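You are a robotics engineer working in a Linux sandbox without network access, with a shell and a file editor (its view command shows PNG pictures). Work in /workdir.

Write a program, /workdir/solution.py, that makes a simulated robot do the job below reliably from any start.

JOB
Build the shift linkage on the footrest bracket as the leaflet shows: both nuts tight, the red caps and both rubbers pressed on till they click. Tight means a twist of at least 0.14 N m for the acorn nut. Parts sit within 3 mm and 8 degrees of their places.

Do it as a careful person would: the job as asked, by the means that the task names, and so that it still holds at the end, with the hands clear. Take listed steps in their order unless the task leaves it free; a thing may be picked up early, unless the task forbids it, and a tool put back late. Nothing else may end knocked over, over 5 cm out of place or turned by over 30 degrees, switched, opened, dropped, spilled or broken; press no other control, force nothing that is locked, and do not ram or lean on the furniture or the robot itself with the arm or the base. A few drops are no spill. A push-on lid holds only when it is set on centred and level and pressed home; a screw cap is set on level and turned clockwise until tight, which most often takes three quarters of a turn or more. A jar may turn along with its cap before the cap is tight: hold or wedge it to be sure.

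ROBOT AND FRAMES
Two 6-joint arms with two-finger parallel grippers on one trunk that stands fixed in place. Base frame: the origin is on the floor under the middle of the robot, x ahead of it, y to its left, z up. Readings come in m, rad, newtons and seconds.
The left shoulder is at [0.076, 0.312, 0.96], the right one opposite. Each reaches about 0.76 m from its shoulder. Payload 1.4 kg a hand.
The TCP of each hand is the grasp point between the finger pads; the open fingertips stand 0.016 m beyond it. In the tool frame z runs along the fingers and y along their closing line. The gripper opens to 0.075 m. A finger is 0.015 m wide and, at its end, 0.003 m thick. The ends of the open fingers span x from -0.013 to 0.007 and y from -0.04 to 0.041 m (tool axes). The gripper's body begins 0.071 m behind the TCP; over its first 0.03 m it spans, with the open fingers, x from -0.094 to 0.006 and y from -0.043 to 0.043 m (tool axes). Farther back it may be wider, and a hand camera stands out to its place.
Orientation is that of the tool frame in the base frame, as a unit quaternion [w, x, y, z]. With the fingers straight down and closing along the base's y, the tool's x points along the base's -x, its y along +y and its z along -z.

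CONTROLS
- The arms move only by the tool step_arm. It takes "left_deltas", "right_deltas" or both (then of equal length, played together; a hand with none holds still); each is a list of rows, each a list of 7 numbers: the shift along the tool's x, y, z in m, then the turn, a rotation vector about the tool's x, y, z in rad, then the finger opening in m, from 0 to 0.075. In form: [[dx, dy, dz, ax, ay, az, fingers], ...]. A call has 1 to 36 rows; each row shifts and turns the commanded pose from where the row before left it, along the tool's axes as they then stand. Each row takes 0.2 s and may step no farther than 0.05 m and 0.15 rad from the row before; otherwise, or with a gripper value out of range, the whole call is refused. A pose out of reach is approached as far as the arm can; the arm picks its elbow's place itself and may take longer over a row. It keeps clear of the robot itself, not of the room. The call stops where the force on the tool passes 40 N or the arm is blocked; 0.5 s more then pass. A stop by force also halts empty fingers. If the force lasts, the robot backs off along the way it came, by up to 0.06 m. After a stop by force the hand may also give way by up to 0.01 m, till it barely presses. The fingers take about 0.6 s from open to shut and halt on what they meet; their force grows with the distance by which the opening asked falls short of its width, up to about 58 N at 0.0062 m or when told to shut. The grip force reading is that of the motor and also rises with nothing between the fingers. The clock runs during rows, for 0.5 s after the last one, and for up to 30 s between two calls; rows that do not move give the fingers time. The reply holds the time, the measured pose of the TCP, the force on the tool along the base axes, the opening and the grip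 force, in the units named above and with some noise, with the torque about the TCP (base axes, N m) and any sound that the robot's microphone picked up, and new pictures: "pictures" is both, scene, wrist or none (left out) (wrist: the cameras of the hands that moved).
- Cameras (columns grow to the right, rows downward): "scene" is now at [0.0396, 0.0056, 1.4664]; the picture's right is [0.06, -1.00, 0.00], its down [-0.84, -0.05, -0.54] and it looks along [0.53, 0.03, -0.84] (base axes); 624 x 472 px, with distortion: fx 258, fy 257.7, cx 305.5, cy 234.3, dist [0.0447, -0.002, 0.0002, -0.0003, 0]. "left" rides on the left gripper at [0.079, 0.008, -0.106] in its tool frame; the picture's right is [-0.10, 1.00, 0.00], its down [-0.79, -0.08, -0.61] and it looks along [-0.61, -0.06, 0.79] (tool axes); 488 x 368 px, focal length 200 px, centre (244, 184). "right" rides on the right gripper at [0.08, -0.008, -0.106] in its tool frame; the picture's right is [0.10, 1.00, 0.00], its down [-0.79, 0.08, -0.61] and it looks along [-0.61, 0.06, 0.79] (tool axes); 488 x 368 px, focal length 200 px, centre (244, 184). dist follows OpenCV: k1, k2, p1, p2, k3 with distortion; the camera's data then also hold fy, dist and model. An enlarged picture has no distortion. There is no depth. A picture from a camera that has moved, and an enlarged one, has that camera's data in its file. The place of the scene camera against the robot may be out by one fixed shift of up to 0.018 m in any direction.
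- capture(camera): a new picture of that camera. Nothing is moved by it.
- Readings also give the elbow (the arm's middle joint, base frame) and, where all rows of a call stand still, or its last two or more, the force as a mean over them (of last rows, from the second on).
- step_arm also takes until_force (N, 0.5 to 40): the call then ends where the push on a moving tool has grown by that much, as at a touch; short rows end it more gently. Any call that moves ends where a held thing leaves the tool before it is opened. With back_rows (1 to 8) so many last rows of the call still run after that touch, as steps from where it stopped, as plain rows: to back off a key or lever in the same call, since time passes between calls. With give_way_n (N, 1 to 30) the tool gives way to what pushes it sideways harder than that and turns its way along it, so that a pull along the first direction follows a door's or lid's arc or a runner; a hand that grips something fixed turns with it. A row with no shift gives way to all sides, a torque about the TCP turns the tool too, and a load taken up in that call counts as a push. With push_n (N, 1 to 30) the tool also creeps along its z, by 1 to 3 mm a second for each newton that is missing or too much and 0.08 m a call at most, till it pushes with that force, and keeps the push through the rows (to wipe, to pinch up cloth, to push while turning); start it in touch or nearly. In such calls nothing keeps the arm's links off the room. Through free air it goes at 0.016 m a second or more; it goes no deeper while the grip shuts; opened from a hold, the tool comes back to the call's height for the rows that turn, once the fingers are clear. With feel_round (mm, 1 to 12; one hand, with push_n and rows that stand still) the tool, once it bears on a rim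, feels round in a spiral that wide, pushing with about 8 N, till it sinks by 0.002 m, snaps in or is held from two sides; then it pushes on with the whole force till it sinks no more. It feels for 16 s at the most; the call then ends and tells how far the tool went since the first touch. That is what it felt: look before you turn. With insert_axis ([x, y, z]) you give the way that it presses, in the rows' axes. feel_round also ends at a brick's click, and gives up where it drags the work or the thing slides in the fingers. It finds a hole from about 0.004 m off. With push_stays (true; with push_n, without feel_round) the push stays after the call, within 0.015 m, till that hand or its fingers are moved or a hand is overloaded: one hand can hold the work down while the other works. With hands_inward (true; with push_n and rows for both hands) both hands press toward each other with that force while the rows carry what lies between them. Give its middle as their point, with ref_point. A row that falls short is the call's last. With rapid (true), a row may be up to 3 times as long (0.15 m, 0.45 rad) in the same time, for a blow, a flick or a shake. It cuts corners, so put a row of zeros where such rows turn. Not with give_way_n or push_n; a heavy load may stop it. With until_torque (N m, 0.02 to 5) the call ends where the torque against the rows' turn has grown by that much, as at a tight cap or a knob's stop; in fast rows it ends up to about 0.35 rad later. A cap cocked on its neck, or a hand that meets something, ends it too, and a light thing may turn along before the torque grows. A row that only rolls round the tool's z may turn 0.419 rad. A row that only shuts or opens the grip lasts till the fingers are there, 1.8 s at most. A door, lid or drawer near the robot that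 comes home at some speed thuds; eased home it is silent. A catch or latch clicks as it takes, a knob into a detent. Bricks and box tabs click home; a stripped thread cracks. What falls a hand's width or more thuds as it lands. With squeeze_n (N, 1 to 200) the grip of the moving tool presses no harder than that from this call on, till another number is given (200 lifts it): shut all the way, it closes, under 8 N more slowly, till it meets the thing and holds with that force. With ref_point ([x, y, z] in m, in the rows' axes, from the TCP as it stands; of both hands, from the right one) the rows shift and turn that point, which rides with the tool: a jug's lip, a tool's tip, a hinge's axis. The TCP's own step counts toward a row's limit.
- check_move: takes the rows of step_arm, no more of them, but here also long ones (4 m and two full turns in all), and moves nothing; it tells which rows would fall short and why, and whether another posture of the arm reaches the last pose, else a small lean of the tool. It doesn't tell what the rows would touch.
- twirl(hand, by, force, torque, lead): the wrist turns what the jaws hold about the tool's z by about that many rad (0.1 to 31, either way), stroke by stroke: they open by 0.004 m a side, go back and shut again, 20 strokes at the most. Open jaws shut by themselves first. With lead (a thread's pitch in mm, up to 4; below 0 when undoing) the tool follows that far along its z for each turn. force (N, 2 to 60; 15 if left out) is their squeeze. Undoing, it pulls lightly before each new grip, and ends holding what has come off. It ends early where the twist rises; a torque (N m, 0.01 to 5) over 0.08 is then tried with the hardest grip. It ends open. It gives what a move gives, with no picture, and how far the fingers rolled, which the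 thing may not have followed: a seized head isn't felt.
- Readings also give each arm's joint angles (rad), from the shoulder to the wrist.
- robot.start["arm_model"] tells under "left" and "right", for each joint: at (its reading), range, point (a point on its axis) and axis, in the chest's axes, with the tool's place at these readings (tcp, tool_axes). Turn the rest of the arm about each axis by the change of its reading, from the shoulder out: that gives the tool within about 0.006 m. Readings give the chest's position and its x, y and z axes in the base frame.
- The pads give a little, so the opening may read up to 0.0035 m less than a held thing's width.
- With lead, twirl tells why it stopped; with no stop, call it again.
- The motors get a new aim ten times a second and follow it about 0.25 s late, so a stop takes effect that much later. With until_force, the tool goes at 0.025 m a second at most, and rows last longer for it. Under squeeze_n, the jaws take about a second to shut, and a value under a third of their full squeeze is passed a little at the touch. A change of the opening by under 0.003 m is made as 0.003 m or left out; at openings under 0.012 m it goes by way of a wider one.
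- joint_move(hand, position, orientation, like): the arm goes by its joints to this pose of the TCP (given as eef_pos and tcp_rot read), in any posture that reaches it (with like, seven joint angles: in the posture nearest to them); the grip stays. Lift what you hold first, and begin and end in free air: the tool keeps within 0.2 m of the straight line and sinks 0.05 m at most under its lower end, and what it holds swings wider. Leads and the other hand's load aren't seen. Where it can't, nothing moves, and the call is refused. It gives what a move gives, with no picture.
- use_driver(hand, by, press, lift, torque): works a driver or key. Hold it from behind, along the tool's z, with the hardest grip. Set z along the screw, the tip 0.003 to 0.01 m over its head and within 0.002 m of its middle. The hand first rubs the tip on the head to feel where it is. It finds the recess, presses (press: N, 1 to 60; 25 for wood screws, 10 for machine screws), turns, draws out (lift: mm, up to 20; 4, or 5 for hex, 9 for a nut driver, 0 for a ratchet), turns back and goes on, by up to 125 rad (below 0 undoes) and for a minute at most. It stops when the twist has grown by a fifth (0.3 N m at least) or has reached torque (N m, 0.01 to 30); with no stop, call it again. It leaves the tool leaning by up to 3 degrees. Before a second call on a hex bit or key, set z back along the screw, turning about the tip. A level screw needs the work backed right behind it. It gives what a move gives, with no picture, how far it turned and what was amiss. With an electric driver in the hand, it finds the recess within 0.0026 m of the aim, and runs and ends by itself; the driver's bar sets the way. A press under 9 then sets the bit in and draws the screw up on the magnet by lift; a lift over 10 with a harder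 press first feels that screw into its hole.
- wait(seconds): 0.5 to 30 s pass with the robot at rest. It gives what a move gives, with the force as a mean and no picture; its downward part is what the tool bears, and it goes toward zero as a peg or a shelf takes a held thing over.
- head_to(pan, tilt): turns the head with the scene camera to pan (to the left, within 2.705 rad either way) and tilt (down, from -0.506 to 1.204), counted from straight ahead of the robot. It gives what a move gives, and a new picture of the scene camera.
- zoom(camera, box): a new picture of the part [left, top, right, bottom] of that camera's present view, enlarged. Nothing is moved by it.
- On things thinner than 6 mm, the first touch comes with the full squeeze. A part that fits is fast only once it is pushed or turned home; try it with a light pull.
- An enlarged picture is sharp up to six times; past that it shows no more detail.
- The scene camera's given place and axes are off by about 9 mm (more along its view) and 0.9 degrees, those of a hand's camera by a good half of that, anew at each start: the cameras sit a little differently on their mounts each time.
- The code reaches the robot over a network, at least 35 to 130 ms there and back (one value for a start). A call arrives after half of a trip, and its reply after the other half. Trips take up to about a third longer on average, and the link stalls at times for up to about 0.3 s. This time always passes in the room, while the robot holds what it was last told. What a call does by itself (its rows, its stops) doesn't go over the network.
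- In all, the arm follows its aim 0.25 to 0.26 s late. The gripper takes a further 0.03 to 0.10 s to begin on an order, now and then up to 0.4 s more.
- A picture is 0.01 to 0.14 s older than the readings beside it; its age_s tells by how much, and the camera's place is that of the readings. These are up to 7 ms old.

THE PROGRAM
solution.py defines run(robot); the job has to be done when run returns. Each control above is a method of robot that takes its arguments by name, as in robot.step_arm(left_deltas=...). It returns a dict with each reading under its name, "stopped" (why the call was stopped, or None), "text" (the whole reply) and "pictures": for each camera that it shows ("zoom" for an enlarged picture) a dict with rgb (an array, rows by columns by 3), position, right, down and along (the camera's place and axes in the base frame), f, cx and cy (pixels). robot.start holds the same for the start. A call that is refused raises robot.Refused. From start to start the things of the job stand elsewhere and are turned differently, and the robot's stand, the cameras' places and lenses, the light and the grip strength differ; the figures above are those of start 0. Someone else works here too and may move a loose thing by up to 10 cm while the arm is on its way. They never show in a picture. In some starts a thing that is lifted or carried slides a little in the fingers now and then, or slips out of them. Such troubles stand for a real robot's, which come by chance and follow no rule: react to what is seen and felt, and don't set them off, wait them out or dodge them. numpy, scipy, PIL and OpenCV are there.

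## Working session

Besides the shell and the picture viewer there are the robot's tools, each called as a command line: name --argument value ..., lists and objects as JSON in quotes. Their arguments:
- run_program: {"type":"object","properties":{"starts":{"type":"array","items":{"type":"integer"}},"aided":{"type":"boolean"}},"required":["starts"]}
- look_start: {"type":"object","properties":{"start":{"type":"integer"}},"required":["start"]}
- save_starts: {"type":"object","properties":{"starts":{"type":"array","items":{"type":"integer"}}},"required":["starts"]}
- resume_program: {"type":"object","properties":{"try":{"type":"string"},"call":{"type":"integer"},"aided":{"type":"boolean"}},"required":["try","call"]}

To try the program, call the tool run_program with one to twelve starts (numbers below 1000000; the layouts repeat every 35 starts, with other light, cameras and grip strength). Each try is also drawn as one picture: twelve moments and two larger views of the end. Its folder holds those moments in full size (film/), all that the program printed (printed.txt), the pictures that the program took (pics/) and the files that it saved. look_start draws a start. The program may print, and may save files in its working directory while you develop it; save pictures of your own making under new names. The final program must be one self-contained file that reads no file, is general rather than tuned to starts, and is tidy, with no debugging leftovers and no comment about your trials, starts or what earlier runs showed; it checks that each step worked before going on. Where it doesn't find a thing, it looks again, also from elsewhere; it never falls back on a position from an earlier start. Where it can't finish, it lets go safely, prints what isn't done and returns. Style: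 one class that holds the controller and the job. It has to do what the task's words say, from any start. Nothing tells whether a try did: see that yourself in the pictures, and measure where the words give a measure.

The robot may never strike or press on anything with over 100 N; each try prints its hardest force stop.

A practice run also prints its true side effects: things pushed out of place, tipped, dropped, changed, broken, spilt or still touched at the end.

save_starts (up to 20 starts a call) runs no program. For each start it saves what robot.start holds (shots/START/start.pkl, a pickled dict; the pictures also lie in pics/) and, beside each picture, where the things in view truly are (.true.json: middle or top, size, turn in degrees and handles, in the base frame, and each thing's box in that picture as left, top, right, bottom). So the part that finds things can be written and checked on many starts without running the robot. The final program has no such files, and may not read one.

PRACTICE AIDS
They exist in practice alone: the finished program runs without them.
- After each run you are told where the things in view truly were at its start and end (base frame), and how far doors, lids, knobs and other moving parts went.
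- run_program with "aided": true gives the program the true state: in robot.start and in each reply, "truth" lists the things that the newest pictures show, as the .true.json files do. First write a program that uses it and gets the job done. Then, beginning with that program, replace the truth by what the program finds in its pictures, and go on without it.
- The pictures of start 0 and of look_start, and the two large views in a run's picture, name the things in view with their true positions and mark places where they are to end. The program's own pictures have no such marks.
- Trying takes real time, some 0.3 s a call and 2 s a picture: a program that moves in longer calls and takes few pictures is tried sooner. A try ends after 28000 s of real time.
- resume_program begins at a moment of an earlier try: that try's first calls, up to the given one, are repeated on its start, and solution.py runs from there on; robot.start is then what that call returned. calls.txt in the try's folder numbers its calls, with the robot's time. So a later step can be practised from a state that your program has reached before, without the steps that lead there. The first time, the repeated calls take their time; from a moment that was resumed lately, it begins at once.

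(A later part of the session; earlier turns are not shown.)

```bash
cd /workdir; cat src/f_arm.py src/g_plan.py src/h_steps.py
```

```text
# ---------------------------------------------------------------- where an arm truly is

# An arm's faults: six joint offsets, six joint sags, and a step each for base, tool and play.
PLAY = np.r_[1.5, 1.5, 1.2, np.full(3, 0.3 * DEG)]
USUAL_FAULTS = np.r_[np.zeros(7), -0.3, -0.6, -0.75, np.zeros(20)] * DEG
FAULT_SPREAD = np.r_[np.array([0.6, 1.2, 1, 2.3, 1.4, 2.3, 0.01, 1, 1, 1, 1, 0.01]) * DEG,
                     12, 12, 12, 0.3 * DEG, 0.3 * DEG, 1.2 * DEG, 1, 1, 1, np.full(3, 0.2 * DEG), PLAY]
STIFFNESS = np.repeat((80e3, 10e3), 3)  # N mm for each rad by which a joint's aim leads its reading


def make_arm(hand, chain):
    side = 1 if hand == "left" else -1
    return Record(hand=hand, side=side, chain=chain, q=chain.at, base=EYE, mount=None, opening=75, held=None,
                  faults=USUAL_FAULTS.copy(), doubt=np.diag(FAULT_SPREAD ** 2), strain=np.zeros(6),
                  parked=backward(chain, pose([230, side * 500, 1000]) @ downward(side * 0.5)))


def joint_errors(arm, q, faults):
    T, J = forward(arm.chain, q)
    weight = apply(T, [-35, 0, -120]) - T[..., :3, 3]
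    load = J[..., 2, :] + J[..., 3, :] * weight[..., 1:2] - J[..., 4, :] * weight[..., :1]
    return faults[..., :6] + faults[..., 6:12] * load / 300


def true_pose(arm, q=None, faults=None):
    q, faults = arm.q if q is None else q, arm.faults if faults is None else faults
    T = forward(arm.chain, q + joint_errors(arm, q, faults))[0]
    return nudged(nudged(arm.base, faults[..., 12:18]) @ T @ nudged(EYE, faults[..., 18:24]), faults[..., 24:])


def joints_for(arm, T):
    """The joint readings at which the tool truly stands at T; NaN where it cannot."""
    base, tool, play = arm.faults[12:].reshape(3, 6)
    q = backward(arm.chain, inv(nudged(arm.base, base)) @ nudged(T, -play) @ inv(nudged(EYE, tool)))
    return q - joint_errors(arm, np.nan_to_num(q), arm.faults)


def load_slopes(arm, point):
    """The joint torques that make the tool push along, and twist about, the work frame's axes at a point."""
    steps = gap(true_pose(arm) @ pose(point), true_pose(arm, arm.q + np.eye(6) * 1e-3) @ pose(point))
    return steps * 1e3


def strain_for(arm, force, point):
    return load_slopes(arm, point)[:, 2] * -force / STIFFNESS


def fault_slopes(arm):
    return gap(true_pose(arm), true_pose(arm, faults=arm.faults + np.diag(FAULT_SPREAD) / 100)).T / FAULT_SPREAD * 100


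def pose_doubt(arm):
    slopes = fault_slopes(arm)
    return slopes @ arm.doubt @ slopes.T


def note_motion(arm, q):
    """Takes new joint readings; what was known about the play fades as the joints move."""
    travel = abs(q - arm.q).sum()
    if travel > 1e-3:
        keep = np.r_[np.ones(24), np.full(6, 0.96 * np.exp(-travel / 0.8))]
        arm.faults = arm.faults * keep
        arm.doubt = arm.doubt * np.outer(keep, keep) + np.diag((1 - keep ** 2) * FAULT_SPREAD ** 2)
    arm.q = q


def note_sighting(arm, T, information):
    """A Kalman update of the faults by a tool pose that match has found."""
    before = pose_doubt(arm)
    after = np.linalg.inv(np.linalg.inv(before) + information)
    gain = arm.doubt @ fault_slopes(arm).T @ np.linalg.inv(before)
    arm.faults = arm.faults + gain @ gap(true_pose(arm), T)
    arm.faults[24:] += gap(true_pose(arm), T)
    arm.doubt = arm.doubt - gain @ (before - after) @ gain.T


# ---------------------------------------------------------------- planning

MAP_CORNER, MAP_SIZE = np.array([-260, -600]), np.array([720, 1200])
MARGINS = np.array([2, 4, 7, 12, 18])


def height_maps(things, clutter):
    """Heights of everything on the bench, widened by each of the margins."""
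    heights = clutter.copy()
    tray = np.round(rectangle(297, 657, (25, 0), 18) - MAP_CORNER).astype(np.int32)
    cv2.fillConvexPoly(heights, tray, 0)
    cv2.polylines(heights, [tray], True, 8, 3)
    tops = [apply(T, s.corners) for shape, T in things for s in shape.solids]
    for corners in tops:
        layer = np.full_like(heights, MAT_LEVEL)
        hull = cv2.convexHull(np.round(corners[:, :2] - MAP_CORNER).astype(np.int32))
        np.maximum(heights, cv2.fillConvexPoly(layer, hull, int(round(corners[:, 2].max()))), out=heights)
    maps = [heights]
    for growth in np.diff(MARGINS, prepend=0):
        maps.append(grown(maps[-1], int(growth)))
    return np.array(maps[1:])


def overhead(maps, points, margins):
    """How high the points are above the maps with the given margin indices."""
    cells = np.clip(np.round(points[..., :2] - MAP_CORNER).astype(int), 0, MAP_SIZE - 1)
    return points[..., 2] - maps[margins, cells[..., 1], cells[..., 0]]


def posture_cost(arm, q):
    room, elbow = joint_room(arm.chain, q), np.nan_to_num(q[..., 2])
    cost = np.maximum(0, 1 - room / 0.35) ** 2 + 2 * np.maximum(0, 1 - elbow / 1.0) ** 2
    return np.where((room > 0.07) & (elbow > 0.42), cost, np.inf)


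def stance_cost(arm, maps, T, opening, rise):
    """The cost of working with the tool at T after coming straight down by rise; inf where it cannot."""
    cost = np.where((abs(T[..., 2, 1]) < 0.7) & (T[..., 2, 2] < 0.05), 0.0, np.inf)
    for height in (0, rise):
        if np.isfinite(cost).any():
            cost[np.isfinite(cost)] += posture_cost(arm, joints_for(arm, raised(T[np.isfinite(cost)], height))) / 2
    good, opening = np.flatnonzero(np.isfinite(cost)), np.broadcast_to(opening, cost.shape)
    for chunk in np.array_split(good, len(good) // 500 + 1):
        placed = apply(T.reshape(-1, 4, 4)[chunk], hand_points(opening.flat[chunk]))
        close = [(overhead(maps, placed, HAND_MARGINS + k) < (3.5 + 2 * k) * HAND_MARGINS).sum(1) for k in range(3)]
        cost.flat[chunk] += np.where(close[0], np.inf, 0.1 * np.sqrt(close[1:]).sum(0))
    return cost


def best_turns(arm, maps, places, symmetry, grips, widths, gaps, rise, stroke=0):
    """For each place of a part and each grip: the least cost, with its tool pose and opening.

    With a stroke, the hand also has to be free to turn clockwise by that angle.
    """
    T = places[:, None, None] @ turns(symmetry) @ grips[:, None]
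    cost = np.array([stance_cost(arm, maps, T, widths[:, None] + extra, rise) + 0.8 * k for k, extra in enumerate(gaps)])
    if stroke:
        cost = np.mean([np.roll(cost, k, -1) for k in range(round(stroke * symmetry / 2 / np.pi) + 1)], 0)
        cost += 6 * (1 + T[..., 2, 2])
    best = cost.min(0).argmin(-1)[..., None]
    cost = np.take_along_axis(cost, best[None], -1)[..., 0]
    return Record(cost=cost.min(0), opening=widths + np.array(gaps)[cost.argmin(0)],
                  tool=np.take_along_axis(T, best[..., None, None], 2)[:, :, 0])


def transfers(arms, maps, kind, way, starts, goals, goal_symmetry, rise, stroke=0):
    """The cheapest way to carry a part from each start to each goal in one grip."""
    plans = {}
    for arm in arms:
        pick = best_turns(arm, maps, starts, kind.symmetry, way.grips, way.widths, (15, 8), 45)
        usable = np.flatnonzero(np.isfinite(pick.cost).any(0))
        if len(usable):
            place = best_turns(arm, maps, goals, goal_symmetry, way.grips[usable], way.widths[usable], (8,), rise, stroke)
            cost = (pick.cost + way.costs)[:, None, usable] + place.cost
            for (i, j), k in np.ndenumerate(cost.argmin(-1)):
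                if cost[i, j, k] < (plans[i, j].cost if (i, j) in plans else np.inf):
                    first, last = pick.tool[i, usable[k]], place.tool[j, k]
                    plans[i, j] = Record(cost=cost[i, j, k], arm=arm, width=way.widths[usable[k]],
                                         opening=pick.opening[i, usable[k]], pick=first, place=last,
                                         goal=last @ inv(first) @ starts[i])
    return plans


def free_places(maps, kind, way):
    """Poses on the tray at which a part can be set down for a new grip."""
    spots = [[x, y, 0] for x, y in product((-85, -20, 50), (-270, -200, -80, 0, 80, 190, 260))]
    places = (pose(spots)[:, None] @ turns(18 if way.turned else 1) @ way.pose).reshape(-1, 4, 4)
    points = apply(places, kind.shape.points[::8]) * [1, 1, 0]
    return places[(overhead(maps, points, 2) >= 0).all(1)]


def plan_step(arms, maps, part, step, seat):
    """The next transfer for a step: to the seat, or else to a place from where a new grip gets there."""
    kind, start, goal = KINDS[part.kind], part.pose[None], raised(seat, step.short)[None]
    needs = step.turns, step.rise, STROKE if part.kind == "nut" else 0
    plans = [Record(**vars(plan), way=None, total=plan.cost)
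             for plan in transfers(arms, maps, kind, part.way, start, goal, *needs).values()]
    for way in () if plans and plans[0].cost < 3 else kind.rests:
        places = free_places(maps, kind, way)
        onward = transfers(arms, maps, kind, way, places, goal, *needs)
        if onward:
            places, costs = places[[i for i, _ in onward]], [plan.cost for plan in onward.values()]
            for (_, j), plan in transfers(arms, maps, kind, part.way, start, places, kind.symmetry, 30).items():
                plans.append(Record(**vars(plan), way=way, total=plan.cost + costs[j] + 1.5))
    if not plans:
        raise RuntimeError(f"no grip brings the {part.kind} to its place")
    return min(plans, key=lambda plan: plan.total)


def drawn_back(T, distance):
    """A tool pose moved upward at right angles to the fingers' closing line."""
    return pose(distance * unit(EZ - T[2, 1] * T[:3, 1])) @ T


def aligned(T, goal, free):
    """The goal for a part at T; a free part keeps its own turn about its axis."""
    if not free:
        return goal
    normal = np.cross(T[:3, 2], goal[:3, 2])
    return pose(goal[:3, 3], rot(unit(normal) * np.arctan2(np.linalg.norm(normal), T[:3, 2] @ goal[:3, 2])) @ T[:3, :3])


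def rod_pose(eye, other, rise):
    """The rod with its first eye at a point and its second toward another point, higher by rise."""
    along = unit(eye - other - rise * EZ)
    across = unit(np.cross(along, EZ))
    return pose(eye - 70 * along, np.transpose([across, along, np.cross(across, along)]))


def plan_press(arms, maps, top, rise):
    """An arm, and its tool's pose with the shut fingertips on a point."""
    yaws, leans = np.meshgrid(np.arange(ROUND) * 2 * np.pi / ROUND, np.arange(0, 41, 10) * DEG)
    tips = np.multiply.outer(np.where(leans > 0, 5, 0.5), EX) + 16 * EZ
    T = (pose(top) @ downward(yaws, leans) @ pose(-tips)).reshape(-1, 4, 4)
    costs = np.array([stance_cost(arm, maps, T, 0, rise) + 4 * (1 + T[:, 2, 2]) for arm in arms])
    if not np.isfinite(costs.min()):
        raise RuntimeError("no hand can get on top of the part")
    hand, best = np.unravel_index(costs.argmin(), costs.shape)
    return arms[hand], T[best]


def line(A, B, spacing=20):
    step = gap(A, B)
    count = int(max(np.linalg.norm(step[:3]) / spacing, np.linalg.norm(step[3:]) / 0.1)) + 2
    return nudged(A, np.outer(np.linspace(0, 1, count), step))


def joint_line(arm, a, b):
    fine = forward(arm.chain, np.linspace(a, b, 21))[0]
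    steps = gap(fine[:-1], fine[1:])
    count = max(np.linalg.norm(steps[:, :3], axis=1).max() / 25, np.linalg.norm(steps[:, 3:], axis=1).max() / 0.11)
    return np.linspace(a, b, int(20 * count) + 2)


def route(arm, maps, goal):
    """Joint readings from here to a pose: straight up as far as needed, across, and straight down."""
    points = hand_points(arm.opening)
    if arm.held:
        points = np.vstack([points, apply(arm.held.pose, arm.held.shape.points[::12])])

    def clearance(path):
        path = np.vstack([np.linspace(a, b, 3) for a, b in zip(path, path[1:])])
        return overhead(maps, apply(true_pose(arm, path), points), 3).min()

    def climbs(T):
        paths = [joints_for(arm, line(T, raised(T, height))) for height in (0, 25, 50, 80, 120, 160)]
        return [path for path in paths if joint_room(arm.chain, path).min() > 0.02 and path[:, 2].min() > 0.25]

    pairs = sorted(product(climbs(true_pose(arm)) or [arm.q[None]], climbs(goal)), key=lambda pair: sum(map(len, pair)))
    for lift, (up, down) in product((0, 0.25, 0.5), pairs):
        shoulder = np.eye(6)[1] * -lift
        stops = np.array([up[-1], up[-1] + shoulder, down[-1] + shoulder, down[-1]] if lift else [up[-1], down[-1]])
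        if np.isfinite(stops).all():
            across = np.vstack([joint_line(arm, a, b) for a, b in zip(stops, stops[1:])])
            if clearance(across) > 14:
                return np.vstack([up[:-1], across, down[-2::-1]])
    raise RuntimeError(f"the {arm.hand} arm finds no free way")


# ---------------------------------------------------------------- the job

def make_step(name, kind, on, seat, entry, snug=None, short=0, free=False):
    """A part that goes down a stud to its seat, which is given in the frame of an earlier step's part.

    The stud stands entry above the seat; the hand lets go short of it; a free part may go on at any heading.
    """
    return Record(name=name, kind=kind, on=on, seat=pose(seat), entry=entry, snug=snug or entry, short=short,
                  rise=entry - short + 20, turns=ROUND if free else KINDS[kind].symmetry)


STEPS = [
    make_step("bushing", "bushing", None, (*PIVOT, 26), 29.8),
    make_step("lever", "lever", None, (*PIVOT, 30), 25.8, snug=12),
    make_step("washer", "washer", None, (*PIVOT, 42), 13.8, short=4),
    make_step("shift arm", "arm", None, (*SHAFT, 26), 29.8, snug=16.7),
    make_step("pivot nut", "nut", None, (*PIVOT, 45), 10.8, free=True),
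    make_step("shaft nut", "nut", None, (*SHAFT, 45), 10.8, free=True),
    make_step("rod", "rod", "shift arm", (-CRANK, 70, 16), 16.3),
    make_step("lever's cap", "cap", "lever", (-CRANK, 0, 20), 8),
    make_step("shift arm's cap", "cap", "shift arm", (-CRANK, 0, 24), 8.4),
    make_step("peg rubber", "peg rubber", None, (*POST, 26), 80.5, short=15),
    make_step("toe rubber", "toe rubber", "lever", (*TOE, 12), 36, short=8),
]


PLAN_AREA = (-190, 370, -460, 460)
CALIBRATION_STANCES = [((-70, 110, 170), -0.2, 0.25), ((-90, -40, 110), -0.9, 0.1), ((-100, -60, 100), 0.4, 0.6),
                       ((-10, 230, 150), -1.3, 0.3), ((-70, -30, 170), -0.3, 0.8)]
STROKE = 60 * DEG
PITCH = 1.5
THREAD_START = 8.5
TAPS = [(0, 4), (0, 7), (1.2, 5), (-1.2, 5), (0, 12), (2.4, 6), (-2.4, 6)]  # shift of the aim, push in N
TIGHT = 0.14
PUSH_FITS = ("cap", "peg rubber", "toe rubber")
GAINS = np.repeat((0.65, 0.45), 3)
SPRING = 0.5  # N for each mm by which the tool is aimed into what it touches
SEARCH_ORDER = ["cap", "bushing", "lever", "peg rubber", "arm", "rod", "toe rubber", "washer", "nut"]
HELD_DOUBT = spread((1, 0.3, 1), (0.008, 0.03, 0.02))
LOOSE_LEVER_DOUBT = spread((0.05, 0.05, 0.5), (0.02, 0.03, 0.04))
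SWIVEL_DOUBT = spread(0.01, (0.0001, 0.0001, 0.03))
```

```bash
cd /workdir; sed -n 1,270p src/i_ctrl.py
```

```text
class Fitter:
    """Drives the robot through the job."""

    def __init__(self, robot):
        self.robot = robot
        self.readings, self.clicks = {}, 0
        chest = np.array(robot.start["chest position"])
        self.arms = [make_arm(hand, make_chain(robot.start["arm_model"][hand], chest)) for hand in HANDS]
        self.head = self.clutter = self.maps = None
        self.loose = [make_part(kind, pose(spot), KINDS[kind].rests[0]) for kind, spot in PERCHES.items()]
        self.built, self.empty_spots = {}, []
        self.take_in(robot.start)

    # ------------------------------------------------------------ talking to the robot

    def call(self, name, **arguments):
        reply = getattr(self.robot, name)(**arguments)
        self.take_in(reply)
        return reply

    def take_in(self, reply):
        self.readings.update(reply)
        self.clicks += len(re.findall(r"heard:.*(?:snap|click)", reply["text"]))
        for arm in self.arms:
            q = backward(arm.chain, self.read_pose(arm))
            note_motion(arm, q if np.isfinite(q).all() else np.delete(self.reading(arm, "joint angles"), 2))

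    def reading(self, arm, name):
        return np.array(self.readings[f"{arm.hand}_{name}"])

    def width(self, arm):
        return 1000 * float(self.reading(arm, "width"))

    def read_pose(self, arm):
        R = Rotation.from_quat(np.roll(self.reading(arm, "tcp_rot"), -1)).as_matrix()
        return pose(self.reading(arm, "eef_pos") * 1000, R)

    def picture(self, camera):
        return make_view(self.call("capture", camera=camera)["pictures"][camera])

    def zoom(self, camera, view, pixel, factor):
        half = view.size / 2 / factor
        middle = np.clip(pixel, half, view.size - half)
        return make_view(self.call("zoom", camera=camera, box=[*map(float, middle - half), *map(float, middle + half)])
                         ["pictures"]["zoom"])

    # ------------------------------------------------------------ moving

    def follow(self, arm, path, **options):
        """Plays a path of joint readings as steps of the tool; returns why it was stopped, or None."""
        if not np.isfinite(path).all():
            raise RuntimeError(f"the {arm.hand} arm cannot reach that far")
        poses = forward(arm.chain, path + arm.strain)[0]
        steps = inv(poses[:-1]) @ poses[1:]
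        rows = np.c_[steps[:, :3, 3] / 1000, rotvec(steps[:, :3, :3]),
                     np.full(len(steps), 0 if arm.held else arm.opening / 1000)]
        for first in range(0, len(rows), 36):
            reply = self.call("step_arm", **{f"{arm.hand}_deltas": rows[first:first + 36].tolist()}, **options)
            if arm.held and self.width(arm) < arm.held.width / 2:
                lost, arm.held, arm.opening, arm.strain = arm.held, None, 0, np.zeros(6)
                raise RuntimeError(f"the {lost.kind} has slipped out of the fingers")
            if reply["stopped"]:
                arm.strain = np.zeros(6)
                return reply["stopped"]
        arm.strain = arm.strain + path[-1] - arm.q
        return None

    def move(self, arm, goal, spacing=10, push=0, point=(0, 0, 0)):
        """Goes straight to a pose, and presses down at a point of the tool by push newtons more."""
        path = joints_for(arm, line(true_pose(arm), goal, spacing))
        return self.follow(arm, path + np.linspace(0, strain_for(arm, push, point), len(path)))

    def stand(self, arm, rows=1, **options):
        return self.follow(arm, np.tile(arm.q, (rows + 1, 1)), **options)

    def relax(self, arm):
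        """Takes back what the joints' aims have run ahead while the tool was held up."""
        self.follow(arm, np.linspace(arm.q, arm.q - arm.strain, 4))

    def travel(self, arm, goal):
        arm.strain = np.zeros(6)
        stop = self.follow(arm, route(arm, self.maps, goal))
        arm.strain = np.zeros(6)
        if stop:
            raise RuntimeError(f"the {arm.hand} arm was stopped on its way: {stop}")

    def park(self, arm):
        if abs(arm.q - arm.parked).max() > 0.1:
            self.travel(arm, true_pose(arm, arm.parked))

    def open_hand(self, arm, opening):
        arm.held, arm.opening = None, opening
        self.stand(arm, 2)

    def settle(self, arm, goal, tolerance):
        """Corrects by the joint readings until the tool is near a goal; True if it was there already."""
        for count in range(6):
            error = gap(true_pose(arm), goal)
            if (abs(error) < np.repeat(tolerance, (2, 1, 3))).all():
                return count == 0
            self.move(arm, nudged(true_pose(arm), error * np.where(abs(error) > np.repeat((3, 0.02), 3), 1, GAINS)))
        return False

    def guide(self, arm, aim, tolerance, part=None):
        """Corrects and looks until the tool is where aim() wants it."""
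        for _ in range(4):
            if self.settle(arm, aim(), tolerance):
                return
            self.look(arm, part)

    # ------------------------------------------------------------ seeing

    def find_station(self):
        """Finds the station with the head camera and tells the arms where they stand."""
        for arm in self.arms:
            self.follow(arm, joint_line(arm, arm.q, arm.parked))
        for pan in (0.15, -0.25, 0.55):
            wide = make_view(self.call("head_to", pan=pan, tilt=0.98)["pictures"]["scene"])
            view = self.zoom("scene", wide, wide.centre, 465 / wide.f)
            station = target(STATION, EYE)
            guesses = [inv(view.pose) @ turn(EZ, pan - 0.15) @ pose([x, y, 744]) @ turn(EZ, yaw + 0.15 - pan)
                       for x, y, yaw in product((400, 480, 560), (-80, 20, 120, 220), (-0.06, 0, 0.06))]
            self.head, _ = find_carrier([view], inv(guesses[16]), spread(200, 0.3), EYE, [station], (), guesses, 45, 2)
            if station.score > 0.3:
                self.head_views()
                work = view.pose @ inv(self.head)
                for arm in self.arms:
                    arm.base = pose(self.head[:3, 3]) @ turn(EZ, -heading(work)) @ pose(-view.pose[:3, 3])
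                return
        raise RuntimeError("the bracket is not in sight")

    def head_views(self):
        wide = self.picture("scene")
        views = [self.zoom("scene", wide, wide.centre, 465 / wide.f)]
        for spot in product((-70, 130), (-290, 0, 290), (0,)):
            views.append(self.zoom("scene", wide, project(wide, apply(inv(self.head), spot)), 1400 / wide.f))
        self.head, _ = match(views, self.head, spread(20, 0.03), EYE, [target(STATION, EYE)], reaches=(7, 5, 3, 2, 2))
        return views

    def survey(self):
        for arm in self.arms:
            self.park(arm)
        views = self.head_views()
        plan = plan_view(views, self.head, PLAN_AREA)
        tints = tint_maps(plan)
        self.clutter = clutter_map(plan, tints)
        self.loose = self.find_parts(plan, tints, views[1:])
        self.update_maps()

    def find_parts(self, plan, tints, views):
        """The parts that are still loose. One that is no longer where it was last seen is searched for."""
        def cover(shape, T):
            return grown(silhouette(plan, shape, inv(plan.pose) @ T), 3)

        def tint(kind):
            return tints.get(kind, tints["any"]) * (taken == 0)

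        taken = grown(bulky(tints["any"] > 0.5), 3)
        for part in self.built.values():
            taken |= cover(part.shape, part.pose)
        wanted, found = [step.kind for step in STEPS if step.name not in self.built], []
        for part in self.loose:
            before = part.merit
            rate(part, plan, tints.get(part.kind, tints["any"]), views, self.head)
            if part.kind in wanted and part.merit > max(before - 0.25, 0.5):
                wanted.remove(part.kind)
                found.append(part)
                taken |= cover(part.shape, part.pose)
        taken |= cover(STATION, EYE)
        for kind in sorted(wanted, key=SEARCH_ORDER.index):
            parts = candidates(plan, tint(kind), kind)
            if parts and parts[0].way.lying:
                parts.append(make_part(kind, end_for_end(parts[0]), parts[0].way))
            for part in parts:
                rate(part, plan, tint(kind), views, self.head)
            best = max(parts, key=lambda part: part.merit - 0.3 * sum(
                np.linalg.norm(part.pose[:3, 3] - spot) < 10 for spot in self.empty_spots))
            if best.merit > 0.6:
                found.append(best)
                taken |= cover(best.shape, best.pose)
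        return found

    def update_maps(self, without=None):
        parts = [part for part in [*self.loose, *self.built.values()] if part is not without]
        self.maps = height_maps([(STATION, EYE)] + [(part.shape, part.pose) for part in parts], self.clutter)

    def calibrate(self, arm):
        """Finds the hand camera on its tool, and the arm's faults from views of the station."""
        self.open_hand(arm, 75)
        wide = self.picture(arm.hand)
        nominal = pose([79.5, 7.8 * arm.side, -106.2], (inv(self.read_pose(arm)) @ wide.pose)[:3, :3])
        view = self.zoom(arm.hand, wide, (244, 230), 2.2)
        arm.mount, score = find_mount([(view, self.width(arm))], nominal)
        seen = 0
        for spot, yaw, lean in CALIBRATION_STANCES:
            T = pose(np.multiply(spot, [1, arm.side, 1])) @ downward(yaw * arm.side, lean)
            if np.isfinite(stance_cost(arm, self.maps, T[None], 75, 0)[0]):
                self.travel(arm, T)
                seen += self.look(arm, close=False) > 0.35
        self.park(arm)
        if seen < 2:
            raise RuntimeError(f"the {arm.hand} hand's camera does not find the bracket")

    def look(self, arm, part=None, close=True):
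        """Updates the poses of the tool, of what it holds, of what is built and of one loose part.

        Parts that are marked as astray are searched for. Returns the station's score.
        """
        views = [self.picture(arm.hand)]
        T, doubt = true_pose(arm), pose_doubt(arm)
        screens = hand_screens(self.width(arm))
        things = [*self.built.values(), *filter(None, [arm.held])]
        station = target(STATION, EYE)
        targets = [station] + [target(p.shape, p.pose, p.doubt, riding=p is arm.held) for p in things]
        start = find_tool(views[0], T, doubt, arm.mount, targets, screens)
        if part:
            guesses = sweep_level(views[0], start @ arm.mount, part, moved(screens, inv(arm.mount)),
                                  5 if part.score else 18)
            tries = [target(part.shape, guess, level_doubt(part)) for guess in guesses]
            for attempt in tries:
                match(views, start, spread(0, 0), arm.mount, [attempt], screens, (4, 3, 2))
            things.append(part)
            targets.append(max(tries, key=lambda t: t.score, default=target(part.shape, part.pose)))
        if close:
            focus = mouth(part, inv(start)) if part else mouth(arm.held, EYE) if arm.held else [0, 0, 18]
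            views.append(self.zoom(arm.hand, views[0], project(views[0], apply(inv(arm.mount), focus)), 2.6))
        T, information = match(views, T, doubt, arm.mount, targets, screens, (4, 3, 2, 2), start)
        lost = [(thing, found) for thing, found in zip(things, targets[1:]) if thing.astray is not None]
        for thing, found in lost:
            refit(views, T, arm.mount, found, targets, screens, thing.astray)
            thing.astray, thing.pose = None, found.pose
        if lost:
            T, information = match(views, true_pose(arm), doubt, arm.mount, targets, screens, (3, 2, 2), T)
        if station.score > 0.3:
            note_sighting(arm, T, information)
        for thing, found in zip(things, targets[1:]):
            thing.score = found.score
            if found.score > 0.3 and found.doubt is not None:
                thing.pose = found.pose
                if thing is part:
                    thing.pose = true_pose(arm) @ inv(T) @ found.pose
                elif thing is arm.held:
                    thing.pose = along_sight(thing, found.pose, arm.mount[:3, 3], T[2, :3])
        self.seen = views, targets, T, screens
        return station.score

    # ------------------------------------------------------------ handling

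    def pick(self, part, plan):
        arm, grip, surveyed = plan.arm, inv(part.pose) @ plan.pick, part.pose
        arm.opening = plan.opening
        self.update_maps()
        self.travel(arm, drawn_back(plan.pick, 45))
        self.look(arm, part)
        for distance, tolerance in ((30, (3, 5, 0.02)), (10, (1.8, 3, 0.015)), (0, (1.2, 1, 0.012))):
            self.guide(arm, lambda: drawn_back(part.pose @ grip, distance), tolerance, part)
            if part.score < 0.3 or (abs(gap(surveyed, part.pose)) > np.repeat((15, 0.3), 3)).any():
                self.move(arm, drawn_back(true_pose(arm), 45 - distance))
                raise RuntimeError(f"the {part.kind} is not where it was seen")
        arm.opening = 0
        self.stand(arm, 3, squeeze_n=KINDS[part.kind].squeeze)
        if abs(self.width(arm) - plan.width + 1) > 4:
            self.open_hand(arm, plan.opening)
            self.move(arm, drawn_back(true_pose(arm), 45))
            raise RuntimeError(f"the fingers did not shut on the {part.kind}")
        self.look(arm, part)
        offset = (inv(true_pose(arm)) @ part.pose @ grip)[:3, 3] * [1, 0, 1]
        arm.held, arm.opening = make_part(part.kind, pose(offset) @ inv(grip)), self.width(arm)
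        arm.held.grip, arm.held.doubt, arm.held.width = arm.held.pose, HELD_DOUBT, plan.width
        self.loose = [other for other in self.loose if other is not part]
```

```bash
cd /workdir; sed -n 270,500p src/i_ctrl.py; cat dev/hooks.py dev/truth.py dev/build.py dev/r1.py dev/r2.py dev/fp.py dev/hd.py
```

```text
        self.loose = [other for other in self.loose if other is not part]
        self.update_maps()
        self.move(arm, raised(true_pose(arm), 25))
        self.look(arm)

    def holder(self, arm, part, goal, free=False):
        """The tool pose that brings a part which rides with the tool to a goal."""
        return aligned(true_pose(arm) @ part.pose, goal, free) @ inv(part.pose)

    def height_over(self, arm, part, goal):
        return (true_pose(arm) @ part.pose)[2, 3] - goal[2, 3]

    def let_go(self, arm, rise):
        self.relax(arm)
        self.open_hand(arm, arm.held.width + 9)
        self.move(arm, drawn_back(true_pose(arm), rise))

    def set_down(self, plan):
        arm, free = plan.arm, KINDS[plan.arm.held.kind].symmetry == ROUND
        self.travel(arm, raised(plan.place, 30))
        self.look(arm)
        for height, tolerance in ((10, (5, 3, 0.015)), (0, (5, 0.8, 0.012))):
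            self.guide(arm, lambda: self.holder(arm, arm.held, raised(plan.goal, height), free), tolerance)
        self.let_go(arm, 45)

    def line_up(self, arm, part, seat, height, free=False):
        self.guide(arm, lambda: self.holder(arm, part, raised(seat(), height), free), (1, 1.5, 0.01))

    def feed(self, arm, part, seat, bottom, free, stride, forces):
        """Lowers a part toward a height over its seat, in line with it; False if it is held up.

        Where it is held up, the push grows in steps of forces[0] to forces[1].
        """
        height, force = self.height_over(arm, part, seat()), 0
        while height > bottom and force < forces[1] and not self.clicks:
            drop, push = (0, forces[0]) if force > 2 else (np.clip(height - bottom + 1, 2, stride), 0)
            error = gap(true_pose(arm), self.holder(arm, part, raised(seat(), height), free)) * GAINS
            self.move(arm, nudged(raised(true_pose(arm), -drop), error), 3, push, part.pose[:3, 3])
            self.look(arm)
            before, height = height, self.height_over(arm, part, seat())
            force = max(0, force + push + SPRING * (drop - before + height))
        return height <= bottom or self.clicks > 0

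    def tap_on(self, arm, seat, height, enter, free):
        """Lines the held part up over a stud's top and lets it enter.

        Where it meets the top instead, it is lifted and aimed nearer to or farther from the camera.
        """
        part = arm.held
        for shift, force in TAPS:
            T = true_pose(arm)
            sight = apply(T, part.pose[:3, 3]) - apply(T, arm.mount[:3, 3])
            part.pose, part.doubt = pose(shift * unit(sight * [1, 1, 0]) @ T[:3, :3]) @ part.pose, None
            self.line_up(arm, part, seat, height + 3.5, free)
            if enter(force):
                return
            self.relax(arm)
            self.move(arm, self.holder(arm, part, raised(seat(), height + 6), free))
            part.doubt = HELD_DOUBT
            self.look(arm)
        raise RuntimeError(f"the {part.kind} does not go on")

    def swing(self, arm, axis, angle, **options):
        """Sets the fingers, then turns the tool about an upright axis through a point."""
        angles = np.r_[0, np.linspace(0, angle, int(abs(angle) / 0.12) + 2)]
        spins = pose(axis) @ turn(EZ, angles) @ pose(-axis)
        return self.follow(arm, joints_for(arm, spins @ true_pose(arm)), **options)

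    def twist(self, arm):
        """The wrist's torque against a clockwise turn."""
        return -self.reading(arm, "torque") @ self.read_pose(arm)[:3, 2]

    def catch_thread(self, arm, step, force):
        """Turns the nut by one stroke under a push; True if it then stands a light pull."""
        seat = self.seat(step)
        self.feed(arm, arm.held, lambda: seat, 0, True, 2.5, (1, force))
        if self.height_over(arm, arm.held, seat) > step.entry - 0.3:
            return False
        self.swing(arm, seat[:3, 3], -STROKE)
        self.relax(arm)
        before = self.height_over(arm, arm.held, seat)
        self.move(arm, true_pose(arm), push=-6, point=arm.held.pose[:3, 3])
        caught = self.height_over(arm, arm.held, seat) < before + 3
        if caught:
            self.relax(arm)
        else:
            arm.strain = np.zeros(6)
            self.swing(arm, seat[:3, 3], STROKE)
        return caught

    def tighten(self, arm, axis, idle):
        """Turns on by small steps; True once the nut has twice borne well over the twist that is asked for."""
        firm = 0
        for _ in range(10):
            self.swing(arm, axis, -0.03, squeeze_n=45)
            self.stand(arm, 2)
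            firm += self.twist(arm) - idle > 1.5 * TIGHT
            if firm == 2:
                return True
        return False

    def screw_down(self, arm, seat):
        """Turns the held nut, which has caught its thread, down stroke by stroke until it is tight."""
        nut, axis = arm.held, seat[:3, 3]
        height, idle = THREAD_START, []
        start = pose(axis) @ turn(EZ, STROKE) @ pose(-axis) @ self.holder(arm, nut, seat, free=True)
        for count in range(60):
            turned = gap(true_pose(arm), start)[5]
            height = max(0, height - PITCH * turned / 2 / np.pi)
            arm.held, arm.opening, arm.strain = None, nut.width + 11, np.zeros(6)
            self.swing(arm, axis, turned)
            if count % 4 == 0:
                self.look(arm)
            self.settle(arm, raised(start, height), (1.8, 1.5, 0.03))
            arm.held = nut
            if not self.swing(arm, axis, -STROKE, until_torque=TIGHT, squeeze_n=20):
                idle.append(self.twist(arm))
            elif self.tighten(arm, axis, np.median(idle or [0.05])):
                arm.strain = np.zeros(6)
                return
        raise RuntimeError("the nut does not get tight")

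    def hook_on(self, arm, step, flip):
        """Lowers the rod aslant onto the lever's pin, draws the lever round by it and finds the other pin."""
        def seat(first, rise):
            pins = [np.r_[apply(self.built[name].pose, [-CRANK, 0, 0])[:2], 42] for name in ("lever", "shift arm")]
            return rod_pose(pins[first], pins[1 - first], rise) @ turn(EZ, flip + first * np.pi)

        for aim in (lambda: seat(0, 6), lambda: seat(1, -6)):
            self.tap_on(arm, aim, step.entry - 0.5,
                        lambda force: self.feed(arm, arm.held, aim, step.entry - 3.5, False, 2.5, (1, force + 2)), False)
        self.feed(arm, arm.held, lambda: seat(1, 0), 1, False, 4, (2, 10))
        return seat(1, 0)

    def press_home(self, step, part):
        """Presses a part that stands on its stud with the shut fingertips until it clicks."""
        seat, length = self.seat(step), part.shape.points[:, 2].max()
        height = part.pose[2, 3] - seat[2, 3]
        self.update_maps(without=part)
        arm, T = plan_press(self.arms, self.maps, apply(seat, length * EZ), height + 20)
        for other in self.arms:
            if other is not arm:
                self.park(other)
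        self.update_maps()
        arm.opening = 0
        self.travel(arm, raised(T, height + 20))
        self.look(arm)
        under = Record(pose=inv(T) @ seat)
        self.line_up(arm, under, lambda: self.seat(step), height + 5, True)
        self.feed(arm, under, lambda: self.seat(step), -8, True, 5, (4, 32))
        self.relax(arm)
        self.move(arm, raised(true_pose(arm), 30))
        return arm

    def seat(self, step):
        return (self.built[step.on].pose if step.on else EYE) @ step.seat

    def place(self, step, plan):
        arm, part, free = plan.arm, plan.arm.held, step.turns == ROUND
        self.clicks = 0
        flip = heading(inv(self.seat(step)) @ plan.goal)
        flip -= wrap(flip, 2 * np.pi / step.turns)

        def seat():
            return self.seat(step) @ turn(EZ, flip)

        self.travel(arm, raised(plan.goal, step.rise) @ inv(part.pose))
        if step.kind == "rod" or step.on == "lever":
            self.built["lever"].astray = spread(0, (0, 0, 0.1))
        if step.kind == "cap":
            self.built[step.on].doubt = SWIVEL_DOUBT
        self.look(arm)
        if step.kind == "rod":
            final = self.hook_on(arm, step, flip)
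        else:
            if step.kind == "nut":
                self.tap_on(arm, seat, step.entry, lambda force: self.catch_thread(arm, step, force), free)
                self.screw_down(arm, seat())
            else:
                for height in sorted({step.entry, step.snug}, reverse=True):
                    self.tap_on(arm, seat, height,
                                lambda force: self.feed(arm, part, seat, height - 3, free, 2.5, (1, force)), free)
                self.feed(arm, part, seat, step.short + 1, free, 7, (3, 12 if step.kind in PUSH_FITS else 30))
            final = aligned(true_pose(arm) @ part.pose, seat(), free)
        height = max(0, self.height_over(arm, part, final)) if step.kind in PUSH_FITS else 0
        built = self.built[step.name] = make_part(step.kind, raised(final, height))
        self.let_go(arm, 40)
        if step.name == "pivot nut":
            lever = self.built["lever"]
            lever.pose, lever.doubt = STEPS[1].seat @ turn(EZ, heading(lever.pose)), SWIVEL_DOUBT
        built.doubt = LOOSE_LEVER_DOUBT if step.kind == "lever" else None
        built.astray = spread((0.3, 0.3, 3), (0.03, 0.03, 0.05))
        self.look(arm)
        self.update_maps()
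        if step.kind in PUSH_FITS and not self.clicks:
            self.checkpoint("set " + step.name)
            arm = self.press_home(step, built)
            built.pose, built.astray = self.seat(step), spread((0.3, 0.3, 3), (0.03, 0.03, 0.05))
            self.look(arm)
        self.note("BUILT", step.name, built.score, fmt(gap(final, built.pose) / U))
        if step.kind != "lever":
            built.pose = aligned(built.pose, final, True)
        self.update_maps()

    def attempt(self, step):
        for _ in range(4):
            self.survey()
            seat = self.seat(step)
            parts = [part for part in self.loose if part.kind == step.kind]
            if not parts:
                raise RuntimeError(f"no {step.kind} is in sight")
            part = min(parts, key=lambda part: np.linalg.norm(part.pose[:2, 3] - seat[:2, 3]))
            self.update_maps(without=part)
            plan = plan_step(self.arms, self.maps, part, step, seat)
            self.pick(part, plan)
            if plan.way is None:
                return self.place(step, plan)
            self.set_down(plan)
        raise RuntimeError(f"the {step.name} cannot be turned the right way")

    def prepare(self):
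        self.find_station()
        self.survey()
        for arm in self.arms:
            self.calibrate(arm)
import pickle,json,time,traceback,base64,zlib,copy as _copy
np.set_printoptions(suppress=True,precision=2,linewidth=220)
U=np.array([1,1,1,DEG,DEG,DEG])
def fmt(v):return '['+' '.join(f'{x:.1f}' for x in np.ravel(v))+']'
class Dev(Fitter):
    n=0;tag='';S=None
    def __init__(s,robot,state=None):
        s.looks=[];s.lines=[];s.things={};s.checks={};s.heads=[]
        if state is None:Fitter.__init__(s,robot)
        else:
            s.__dict__.update(pickle.loads(zlib.decompress(base64.b64decode(state))));s.robot=robot;s.clicks=0
            for p in [*s.loose,*s.built.values(),*[a.held for a in s.arms if a.held]]:
                p.shape=KINDS[p.kind].shape;p.astray=None;p.doubt=getattr(p,'doubt',{'lever':LOOSE_LEVER_DOUBT,'arm':SWIVEL_DOUBT}.get(p.kind))
                if p.way is not None:p.way=min(KINDS[p.kind].rests,key=lambda w:abs(w.pose-p.way.pose).sum())
            s.take_in(robot.start);s.update_maps()
    def note(s,*a):s.lines.append(f'{s.n:4d} '+' '.join(map(str,a)))
    def say(s,*a):s.note(*a);print(s.n,*a)
    def checkpoint(s,name):
        d={k:v for k,v in s.__dict__.items() if k not in('robot','looks','lines','checks','maps','seen','heads','call','truth')}
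        d['readings']={k:v for k,v in s.readings.items() if k not in('pictures','text','arm_model','truth')}
        big=[s.clutter,s.things,*[x for K in KINDS.values() for x in(K.shape,*K.rests)],*[a.chain for a in s.arms]]
        s.checks[str(name)]=(s.n,_copy.deepcopy(d,{id(b):b for b in big}))
        if isinstance(name,str):s.note('CHECKPOINT',name)
    def call(s,name,**kw):
        s.n+=1;r=Fitter.call(s,name,**kw)
        if name not in('zoom','capture'):
            h=kw.get('hand') or('left' if 'left_deltas' in kw else 'right');rows=np.array(kw.get(h+'_deltas',[[0]*7]));a=s.arms[h=='right']
            extra=[l for l in r['text'].split('\n') if not l.startswith(('time_s','left_','right_','chest','head pan','left joints','right joints','truth'))]
            s.note(name[:4],h[0],len(rows),'cmd',fmt(true_pose(a)[:3,:3]@rows[:,:3].sum(0)*1000),'at',fmt(true_pose(a)[:3,3]),'F',fmt(s.reading(a,'ft_force')),'T',s.reading(a,'torque'),'w',f"{s.reading(a,'width')*1000:.1f}/{s.reading(a,'grip_force'):.0f}",{k:v for k,v in kw.items() if 'deltas' not in k} or '',str(r['stopped'] or '')[:200],' '.join(extra)[:300])
        if r.get('truth'):
            s.truth=r['truth']
        return r
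    def head_views(s):
        s.things={};call=s.call
        def spy(name,**kw):
            r=call(name,**kw)
            for t in r.get('truth') or []:s.things[t['name'],round(t['centre'][0],3),round(t['centre'][1],3)]=t
            return r
        s.call=spy
        try:V=Fitter.head_views(s)
        finally:del s.call
        if s.S is None and s.things:s.S=station_of({'truth':list(s.things.values())})
        s.heads.append(dict(n=s.n,views=[pack(v) for v in V],head=s.head,S=s.S,things=list(s.things.values()),built={k:(p.kind,p.pose) for k,p in s.built.items()}))
        return V
    def look(s,arm,part=None,close=True):
        T0=true_pose(arm);sc=Fitter.look(s,arm,part,close);V,tg,T,scr=s.seen
        names=['station']+[p.kind for p in [*s.built.values(),*filter(None,[arm.held,part])]]
        s.looks.append(dict(n=s.n,hand=arm.hand,views=[pack(v) for v in V],T=T,mount=arm.mount,width=1000*s.reading(arm,'width'),targets=[(k,t.pose,t.riding,t.score) for k,t in zip(names,tg)],loose=bool(part)))
        o=f'    look sc {sc:.2f}/{tg[0].count} d {fmt(gap(T0,T)/U)}'
        if s.built:o+=' built '+' '.join(f'{p.score:.2f}' for p in s.built.values())
        if 'lever' in s.built:o+=f" lv {heading(s.built['lever'].pose)/DEG:.1f}"
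        if part:o+=f' {part.kind} {part.score:.2f} at {fmt(part.pose[:3,3])} {heading(part.pose)/DEG:.1f}'
        if arm.held:P=true_pose(arm)@arm.held.pose;o+=f' held {arm.held.score:.2f} slid {fmt(gap(arm.held.grip,arm.held.pose)/U)} at {fmt(P[:3,3])} tilt {fmt(P[:2,2]/DEG)} yaw {heading(P)/DEG:.1f}'
        s.note(o+s.truly(arm));s.checkpoint(s.n);return sc
    def truly(s,arm):
        if not arm.held or s.S is None:return ''
        P=(true_pose(arm)@arm.held.pose)[:3,3];c=[t for t in getattr(s,'truth',[]) if NAMES.get(t['name'])==arm.held.kind]
        if not c:return ''
        t=min(c,key=lambda t:np.linalg.norm(np.array(t['centre'])*1000-s.S-P))
        return f" TRUE {fmt(np.array(t['centre'])*1000-s.S)} t{t['tilt']} y{t['yaw']+90}"
    def pick(s,part,plan):
        s.note('PICK',part.kind,plan.arm.hand,'cost',round(plan.cost,2),'relay' if plan.way else 'direct','from',fmt(part.pose[:3,3]),'z',fmt(plan.pick[:3,2]*10),'x',fmt(plan.pick[:3,0]*10),'place z',fmt(plan.place[:3,2]*10),'x',fmt(plan.place[:3,0]*10),'open',plan.opening)
        return Fitter.pick(s,part,plan)
    def finish(s):
        open('log.txt','w').write('\n'.join(s.lines)+'\n');pickle.dump(s.looks,open('looks.pkl','wb'));pickle.dump(s.checks,open('checks.pkl','wb'));pickle.dump(s.heads,open('heads.pkl','wb'))
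def pack(v):return dict(jpg=cv2.imencode('.jpg',v.rgb,[cv2.IMWRITE_JPEG_QUALITY,96,cv2.IMWRITE_JPEG_SAMPLING_FACTOR,cv2.IMWRITE_JPEG_SAMPLING_FACTOR_444])[1],f=v.f,centre=v.centre)
def station_of(r):
    for t in r['truth']:
        if t['name']=='washer rest':return np.array(t['centre'])*1000-[-75,255,7]
import json
NAMES={'shift lever':'lever','large foot peg rubber':'peg rubber','shift arm':'arm','small toe rubber':'toe rubber','pivot bushing':'bushing','rod retaining cap':'cap','acorn nut':'nut','thrust washer':'washer','shift rod':'rod'}
def truth_parts(things,S):
    out=[]
    for t in things:
        if t['name'] not in NAMES:continue
        kind=NAMES[t['name']];K=KINDS[kind];mid=(K.shape.points.max(0)+K.shape.points.min(0))/2
        if 'rubber' in kind and t['tilt']>45: way=K.rests[0];R=turn(EZ,(t['yaw']-90)*DEG)@way.pose
        else: way=K.rests[-1] if 'rubber' in kind else K.rests[0];R=turn(EZ,(t['yaw']+90)*DEG)@way.pose
        R[:3,3]=np.array(t['centre'])*1000-S-R[:3,:3]@mid
        if kind=='rod':R[2,3]=16
        elif kind=='washer':R[2,3]=14
        else:R[2,3]=way.pose[2,3]+ground_level(*(np.array(t['centre'])*1000-S)[:2])
        out.append(make_part(kind,R,way))
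    return out
def from_truth(s,plan,views):
    out=[]
    for p in truth_parts(list(s.things.values()),s.S):
        if abs(p.pose[0,3])>75 or abs(p.pose[1,3])>140:out.append(p)
    return out
Dev.find_parts=from_truth
def grab(d,step):
    for k in range(3):
        d.survey();seat=d.seat(step)
        part=min([p for p in d.loose if p.kind==step.kind],key=lambda p:np.linalg.norm(p.pose[:2,3]-seat[:2,3]))
        d.update_maps(without=part);plan=plan_step(d.arms,d.maps,part,step,seat)
        try:d.pick(part,plan)
        except RuntimeError as e:d.say(e);continue
        if plan.way is None:return plan,plan.arm,seat
        d.set_down(plan)
def tr(d,*names):return [(t['name'][-6:],fmt(np.array(t['centre'])*1000-d.S),t['tilt'],t['yaw']+90) for t in d.truth if any(n in t['name'] for n in names) and abs(t['centre'][0]*1000-d.S[0])<85 and abs(t['centre'][1]*1000-d.S[1])<130]
import sys,glob,pickle,base64,zlib
s=''.join(open(f).read() for f in sorted(glob.glob('/workdir/src/*.py')))
if len(sys.argv)>1:
    s+='\n\n'+open('/workdir/dev/hooks.py').read()+open('/workdir/dev/truth.py').read()
    st=None
    if len(sys.argv)>3:
        n,b=pickle.load(open(glob.glob(f'/workdir/runs/{sys.argv[2]}*/checks.pkl')[0],'rb'))[sys.argv[3]];b=b if isinstance(b,bytes) else pickle.dumps(b);st=base64.b64encode(zlib.compress(b)).decode();print('call',n)
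    s+=f'STATE={st!r}\n'+open(f'/workdir/dev/{sys.argv[1]}.py').read()
    if 'def run(' not in open(f'/workdir/dev/{sys.argv[1]}.py').read():s+=open('/workdir/dev/x0.py').read()
open('/workdir/solution.py','w').write(s)
def run(robot):
    d=Dev(robot,STATE)
    try:
        if STATE is None:d.prepare();d.checkpoint('ready')
        for step in STEPS:
          if step.name in d.built:continue
          for k in range(3):
            d.note('STEP',step.name)
            try:d.attempt(step)
            except RuntimeError as e:
                d.say(e)
                if any(a.held for a in d.arms):return
            else:d.say('done',step.name);d.checkpoint(step.name);break
          else:return
        for a in d.arms:d.park(a)
    except Exception:d.say(traceback.format_exc()[-600:])
    finally:d.checkpoint('end');d.finish()
def run(robot):
    d=Dev(robot,STATE)
    try:
        if 'pivot nut' not in d.built:d.built['lever'].pose=pose([-5,40,31.8])@turn(EY,4*DEG)@turn(EZ,2.4*DEG)
        d.built['shift arm'].doubt=None;d.built['shift arm'].pose=STEPS[3].seat@turn(EZ,-.7*DEG)
        for step in STEPS:
          if step.name in d.built:continue
          for k in range(3):
            d.note('STEP',step.name)
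            try:d.attempt(step)
            except RuntimeError as e:
                d.say(e)
                if any(a.held for a in d.arms) or step.name in d.built:return
            else:d.say('done',step.name);d.checkpoint(step.name);break
          else:return
        for a in d.arms:d.park(a)
    except Exception:d.say(traceback.format_exc()[-600:])
    finally:d.checkpoint('end');d.finish()
# fp.py k : find_parts on the stored head views
exec(open('/workdir/dev/show.py').read().split("if __name__")[0]);src('e_find','f_arm','g_plan','h_steps','i_ctrl')
exec(open('/workdir/dev/truth.py').read().split('def from_truth')[0]);ims=[];rows=[]
for H in pickle.load(open('/workdir/tmp/H.pkl','rb'))[int(sys.argv[1])::2]:
    t0=time.time();V=[unpack(v) for v in H['views']];plan=plan_view(V,H['head'],PLAN_AREA);tints=tint_maps(plan)
    F=Fitter.__new__(Fitter);F.head=H['head'];F.empty_spots=[];F.built={n:make_part(k,T) for n,(k,T) in H['built'].items()}
    F.loose=[make_part(kind,pose(spot),KINDS[kind].rests[0]) for kind,spot in PERCHES.items()]
    P=F.find_parts(plan,tints,V[1:]);T=truth_parts(H['things'],H['S']);o=[]
    for p in P:
        m=p.shape.points.mean(0);t=min([t for t in T if t.kind==p.kind],key=lambda t:np.linalg.norm(apply(t.pose,m)-apply(p.pose,m)))
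        e=np.linalg.norm(apply(t.pose,m)-apply(p.pose,m));a=np.arccos(np.clip(t.pose[:3,2]@p.pose[:3,2],-1,1)) if KINDS[p.kind].symmetry==ROUND else wrap(heading(t.pose)-heading(p.pose),2*np.pi/KINDS[p.kind].symmetry)
        o.append(f'{p.kind[:3]} {p.merit:.2f}'+(f'({e:.0f}mm {a/DEG:.0f})' if e>2.5 or abs(a)>6*DEG else ''))
    print(H['name'][-7:],len(P)+len(F.built),f'{time.time()-t0:.0f}s',' '.join(o),flush=True)
    C=clutter_map(plan,tints);im=np.clip(np.exp(log_colours(plan)/2)*128,0,255).astype(np.uint8)
    c=C[::-1][140:140+920,70:70+560];im[c>50]//=2;im[(c>0)&(c<=50),2]=255;ims.append(cv2.resize(np.ascontiguousarray(np.rot90(im)),None,fx=.4,fy=.4,interpolation=cv2.INTER_AREA))
save('ab'[int(sys.argv[1])]+'.png',tile(ims,4))
# builds tmp/H.pkl: list of head-view sets (name, views, head, S, things, built)
exec(open('/workdir/dev/show.py').read().split("if __name__")[0]);src('e_find')
def pack(v):return dict(jpg=cv2.imencode('.jpg',v.rgb,[cv2.IMWRITE_JPEG_QUALITY,96,cv2.IMWRITE_JPEG_SAMPLING_FACTOR,cv2.IMWRITE_JPEG_SAMPLING_FACTOR_444])[1],f=v.f,centre=v.centre)
heads=pickle.load(open('/workdir/tmp/heads.pkl','rb'));out=[]
for run,H in heads.items():
    V=[make_view(e[2]['pictures']['zoom']) for e in load(run) if e[0]=='zoom' and e[1]['camera']=='scene']
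    out.append(dict(name=run,views=[pack(v) for v in V],built={},**H));print(run,[int(v.f) for v in V])
for run in ('037_start7','038_start1','040_start1'):
    if os.path.exists(f'/workdir/runs/{run}/heads.pkl'):
        for h in pickle.load(open(f'/workdir/runs/{run}/heads.pkl','rb'))[-1:]:out.append(dict(name=run,**h))
pickle.dump(out,open('/workdir/tmp/H.pkl','wb'))
```

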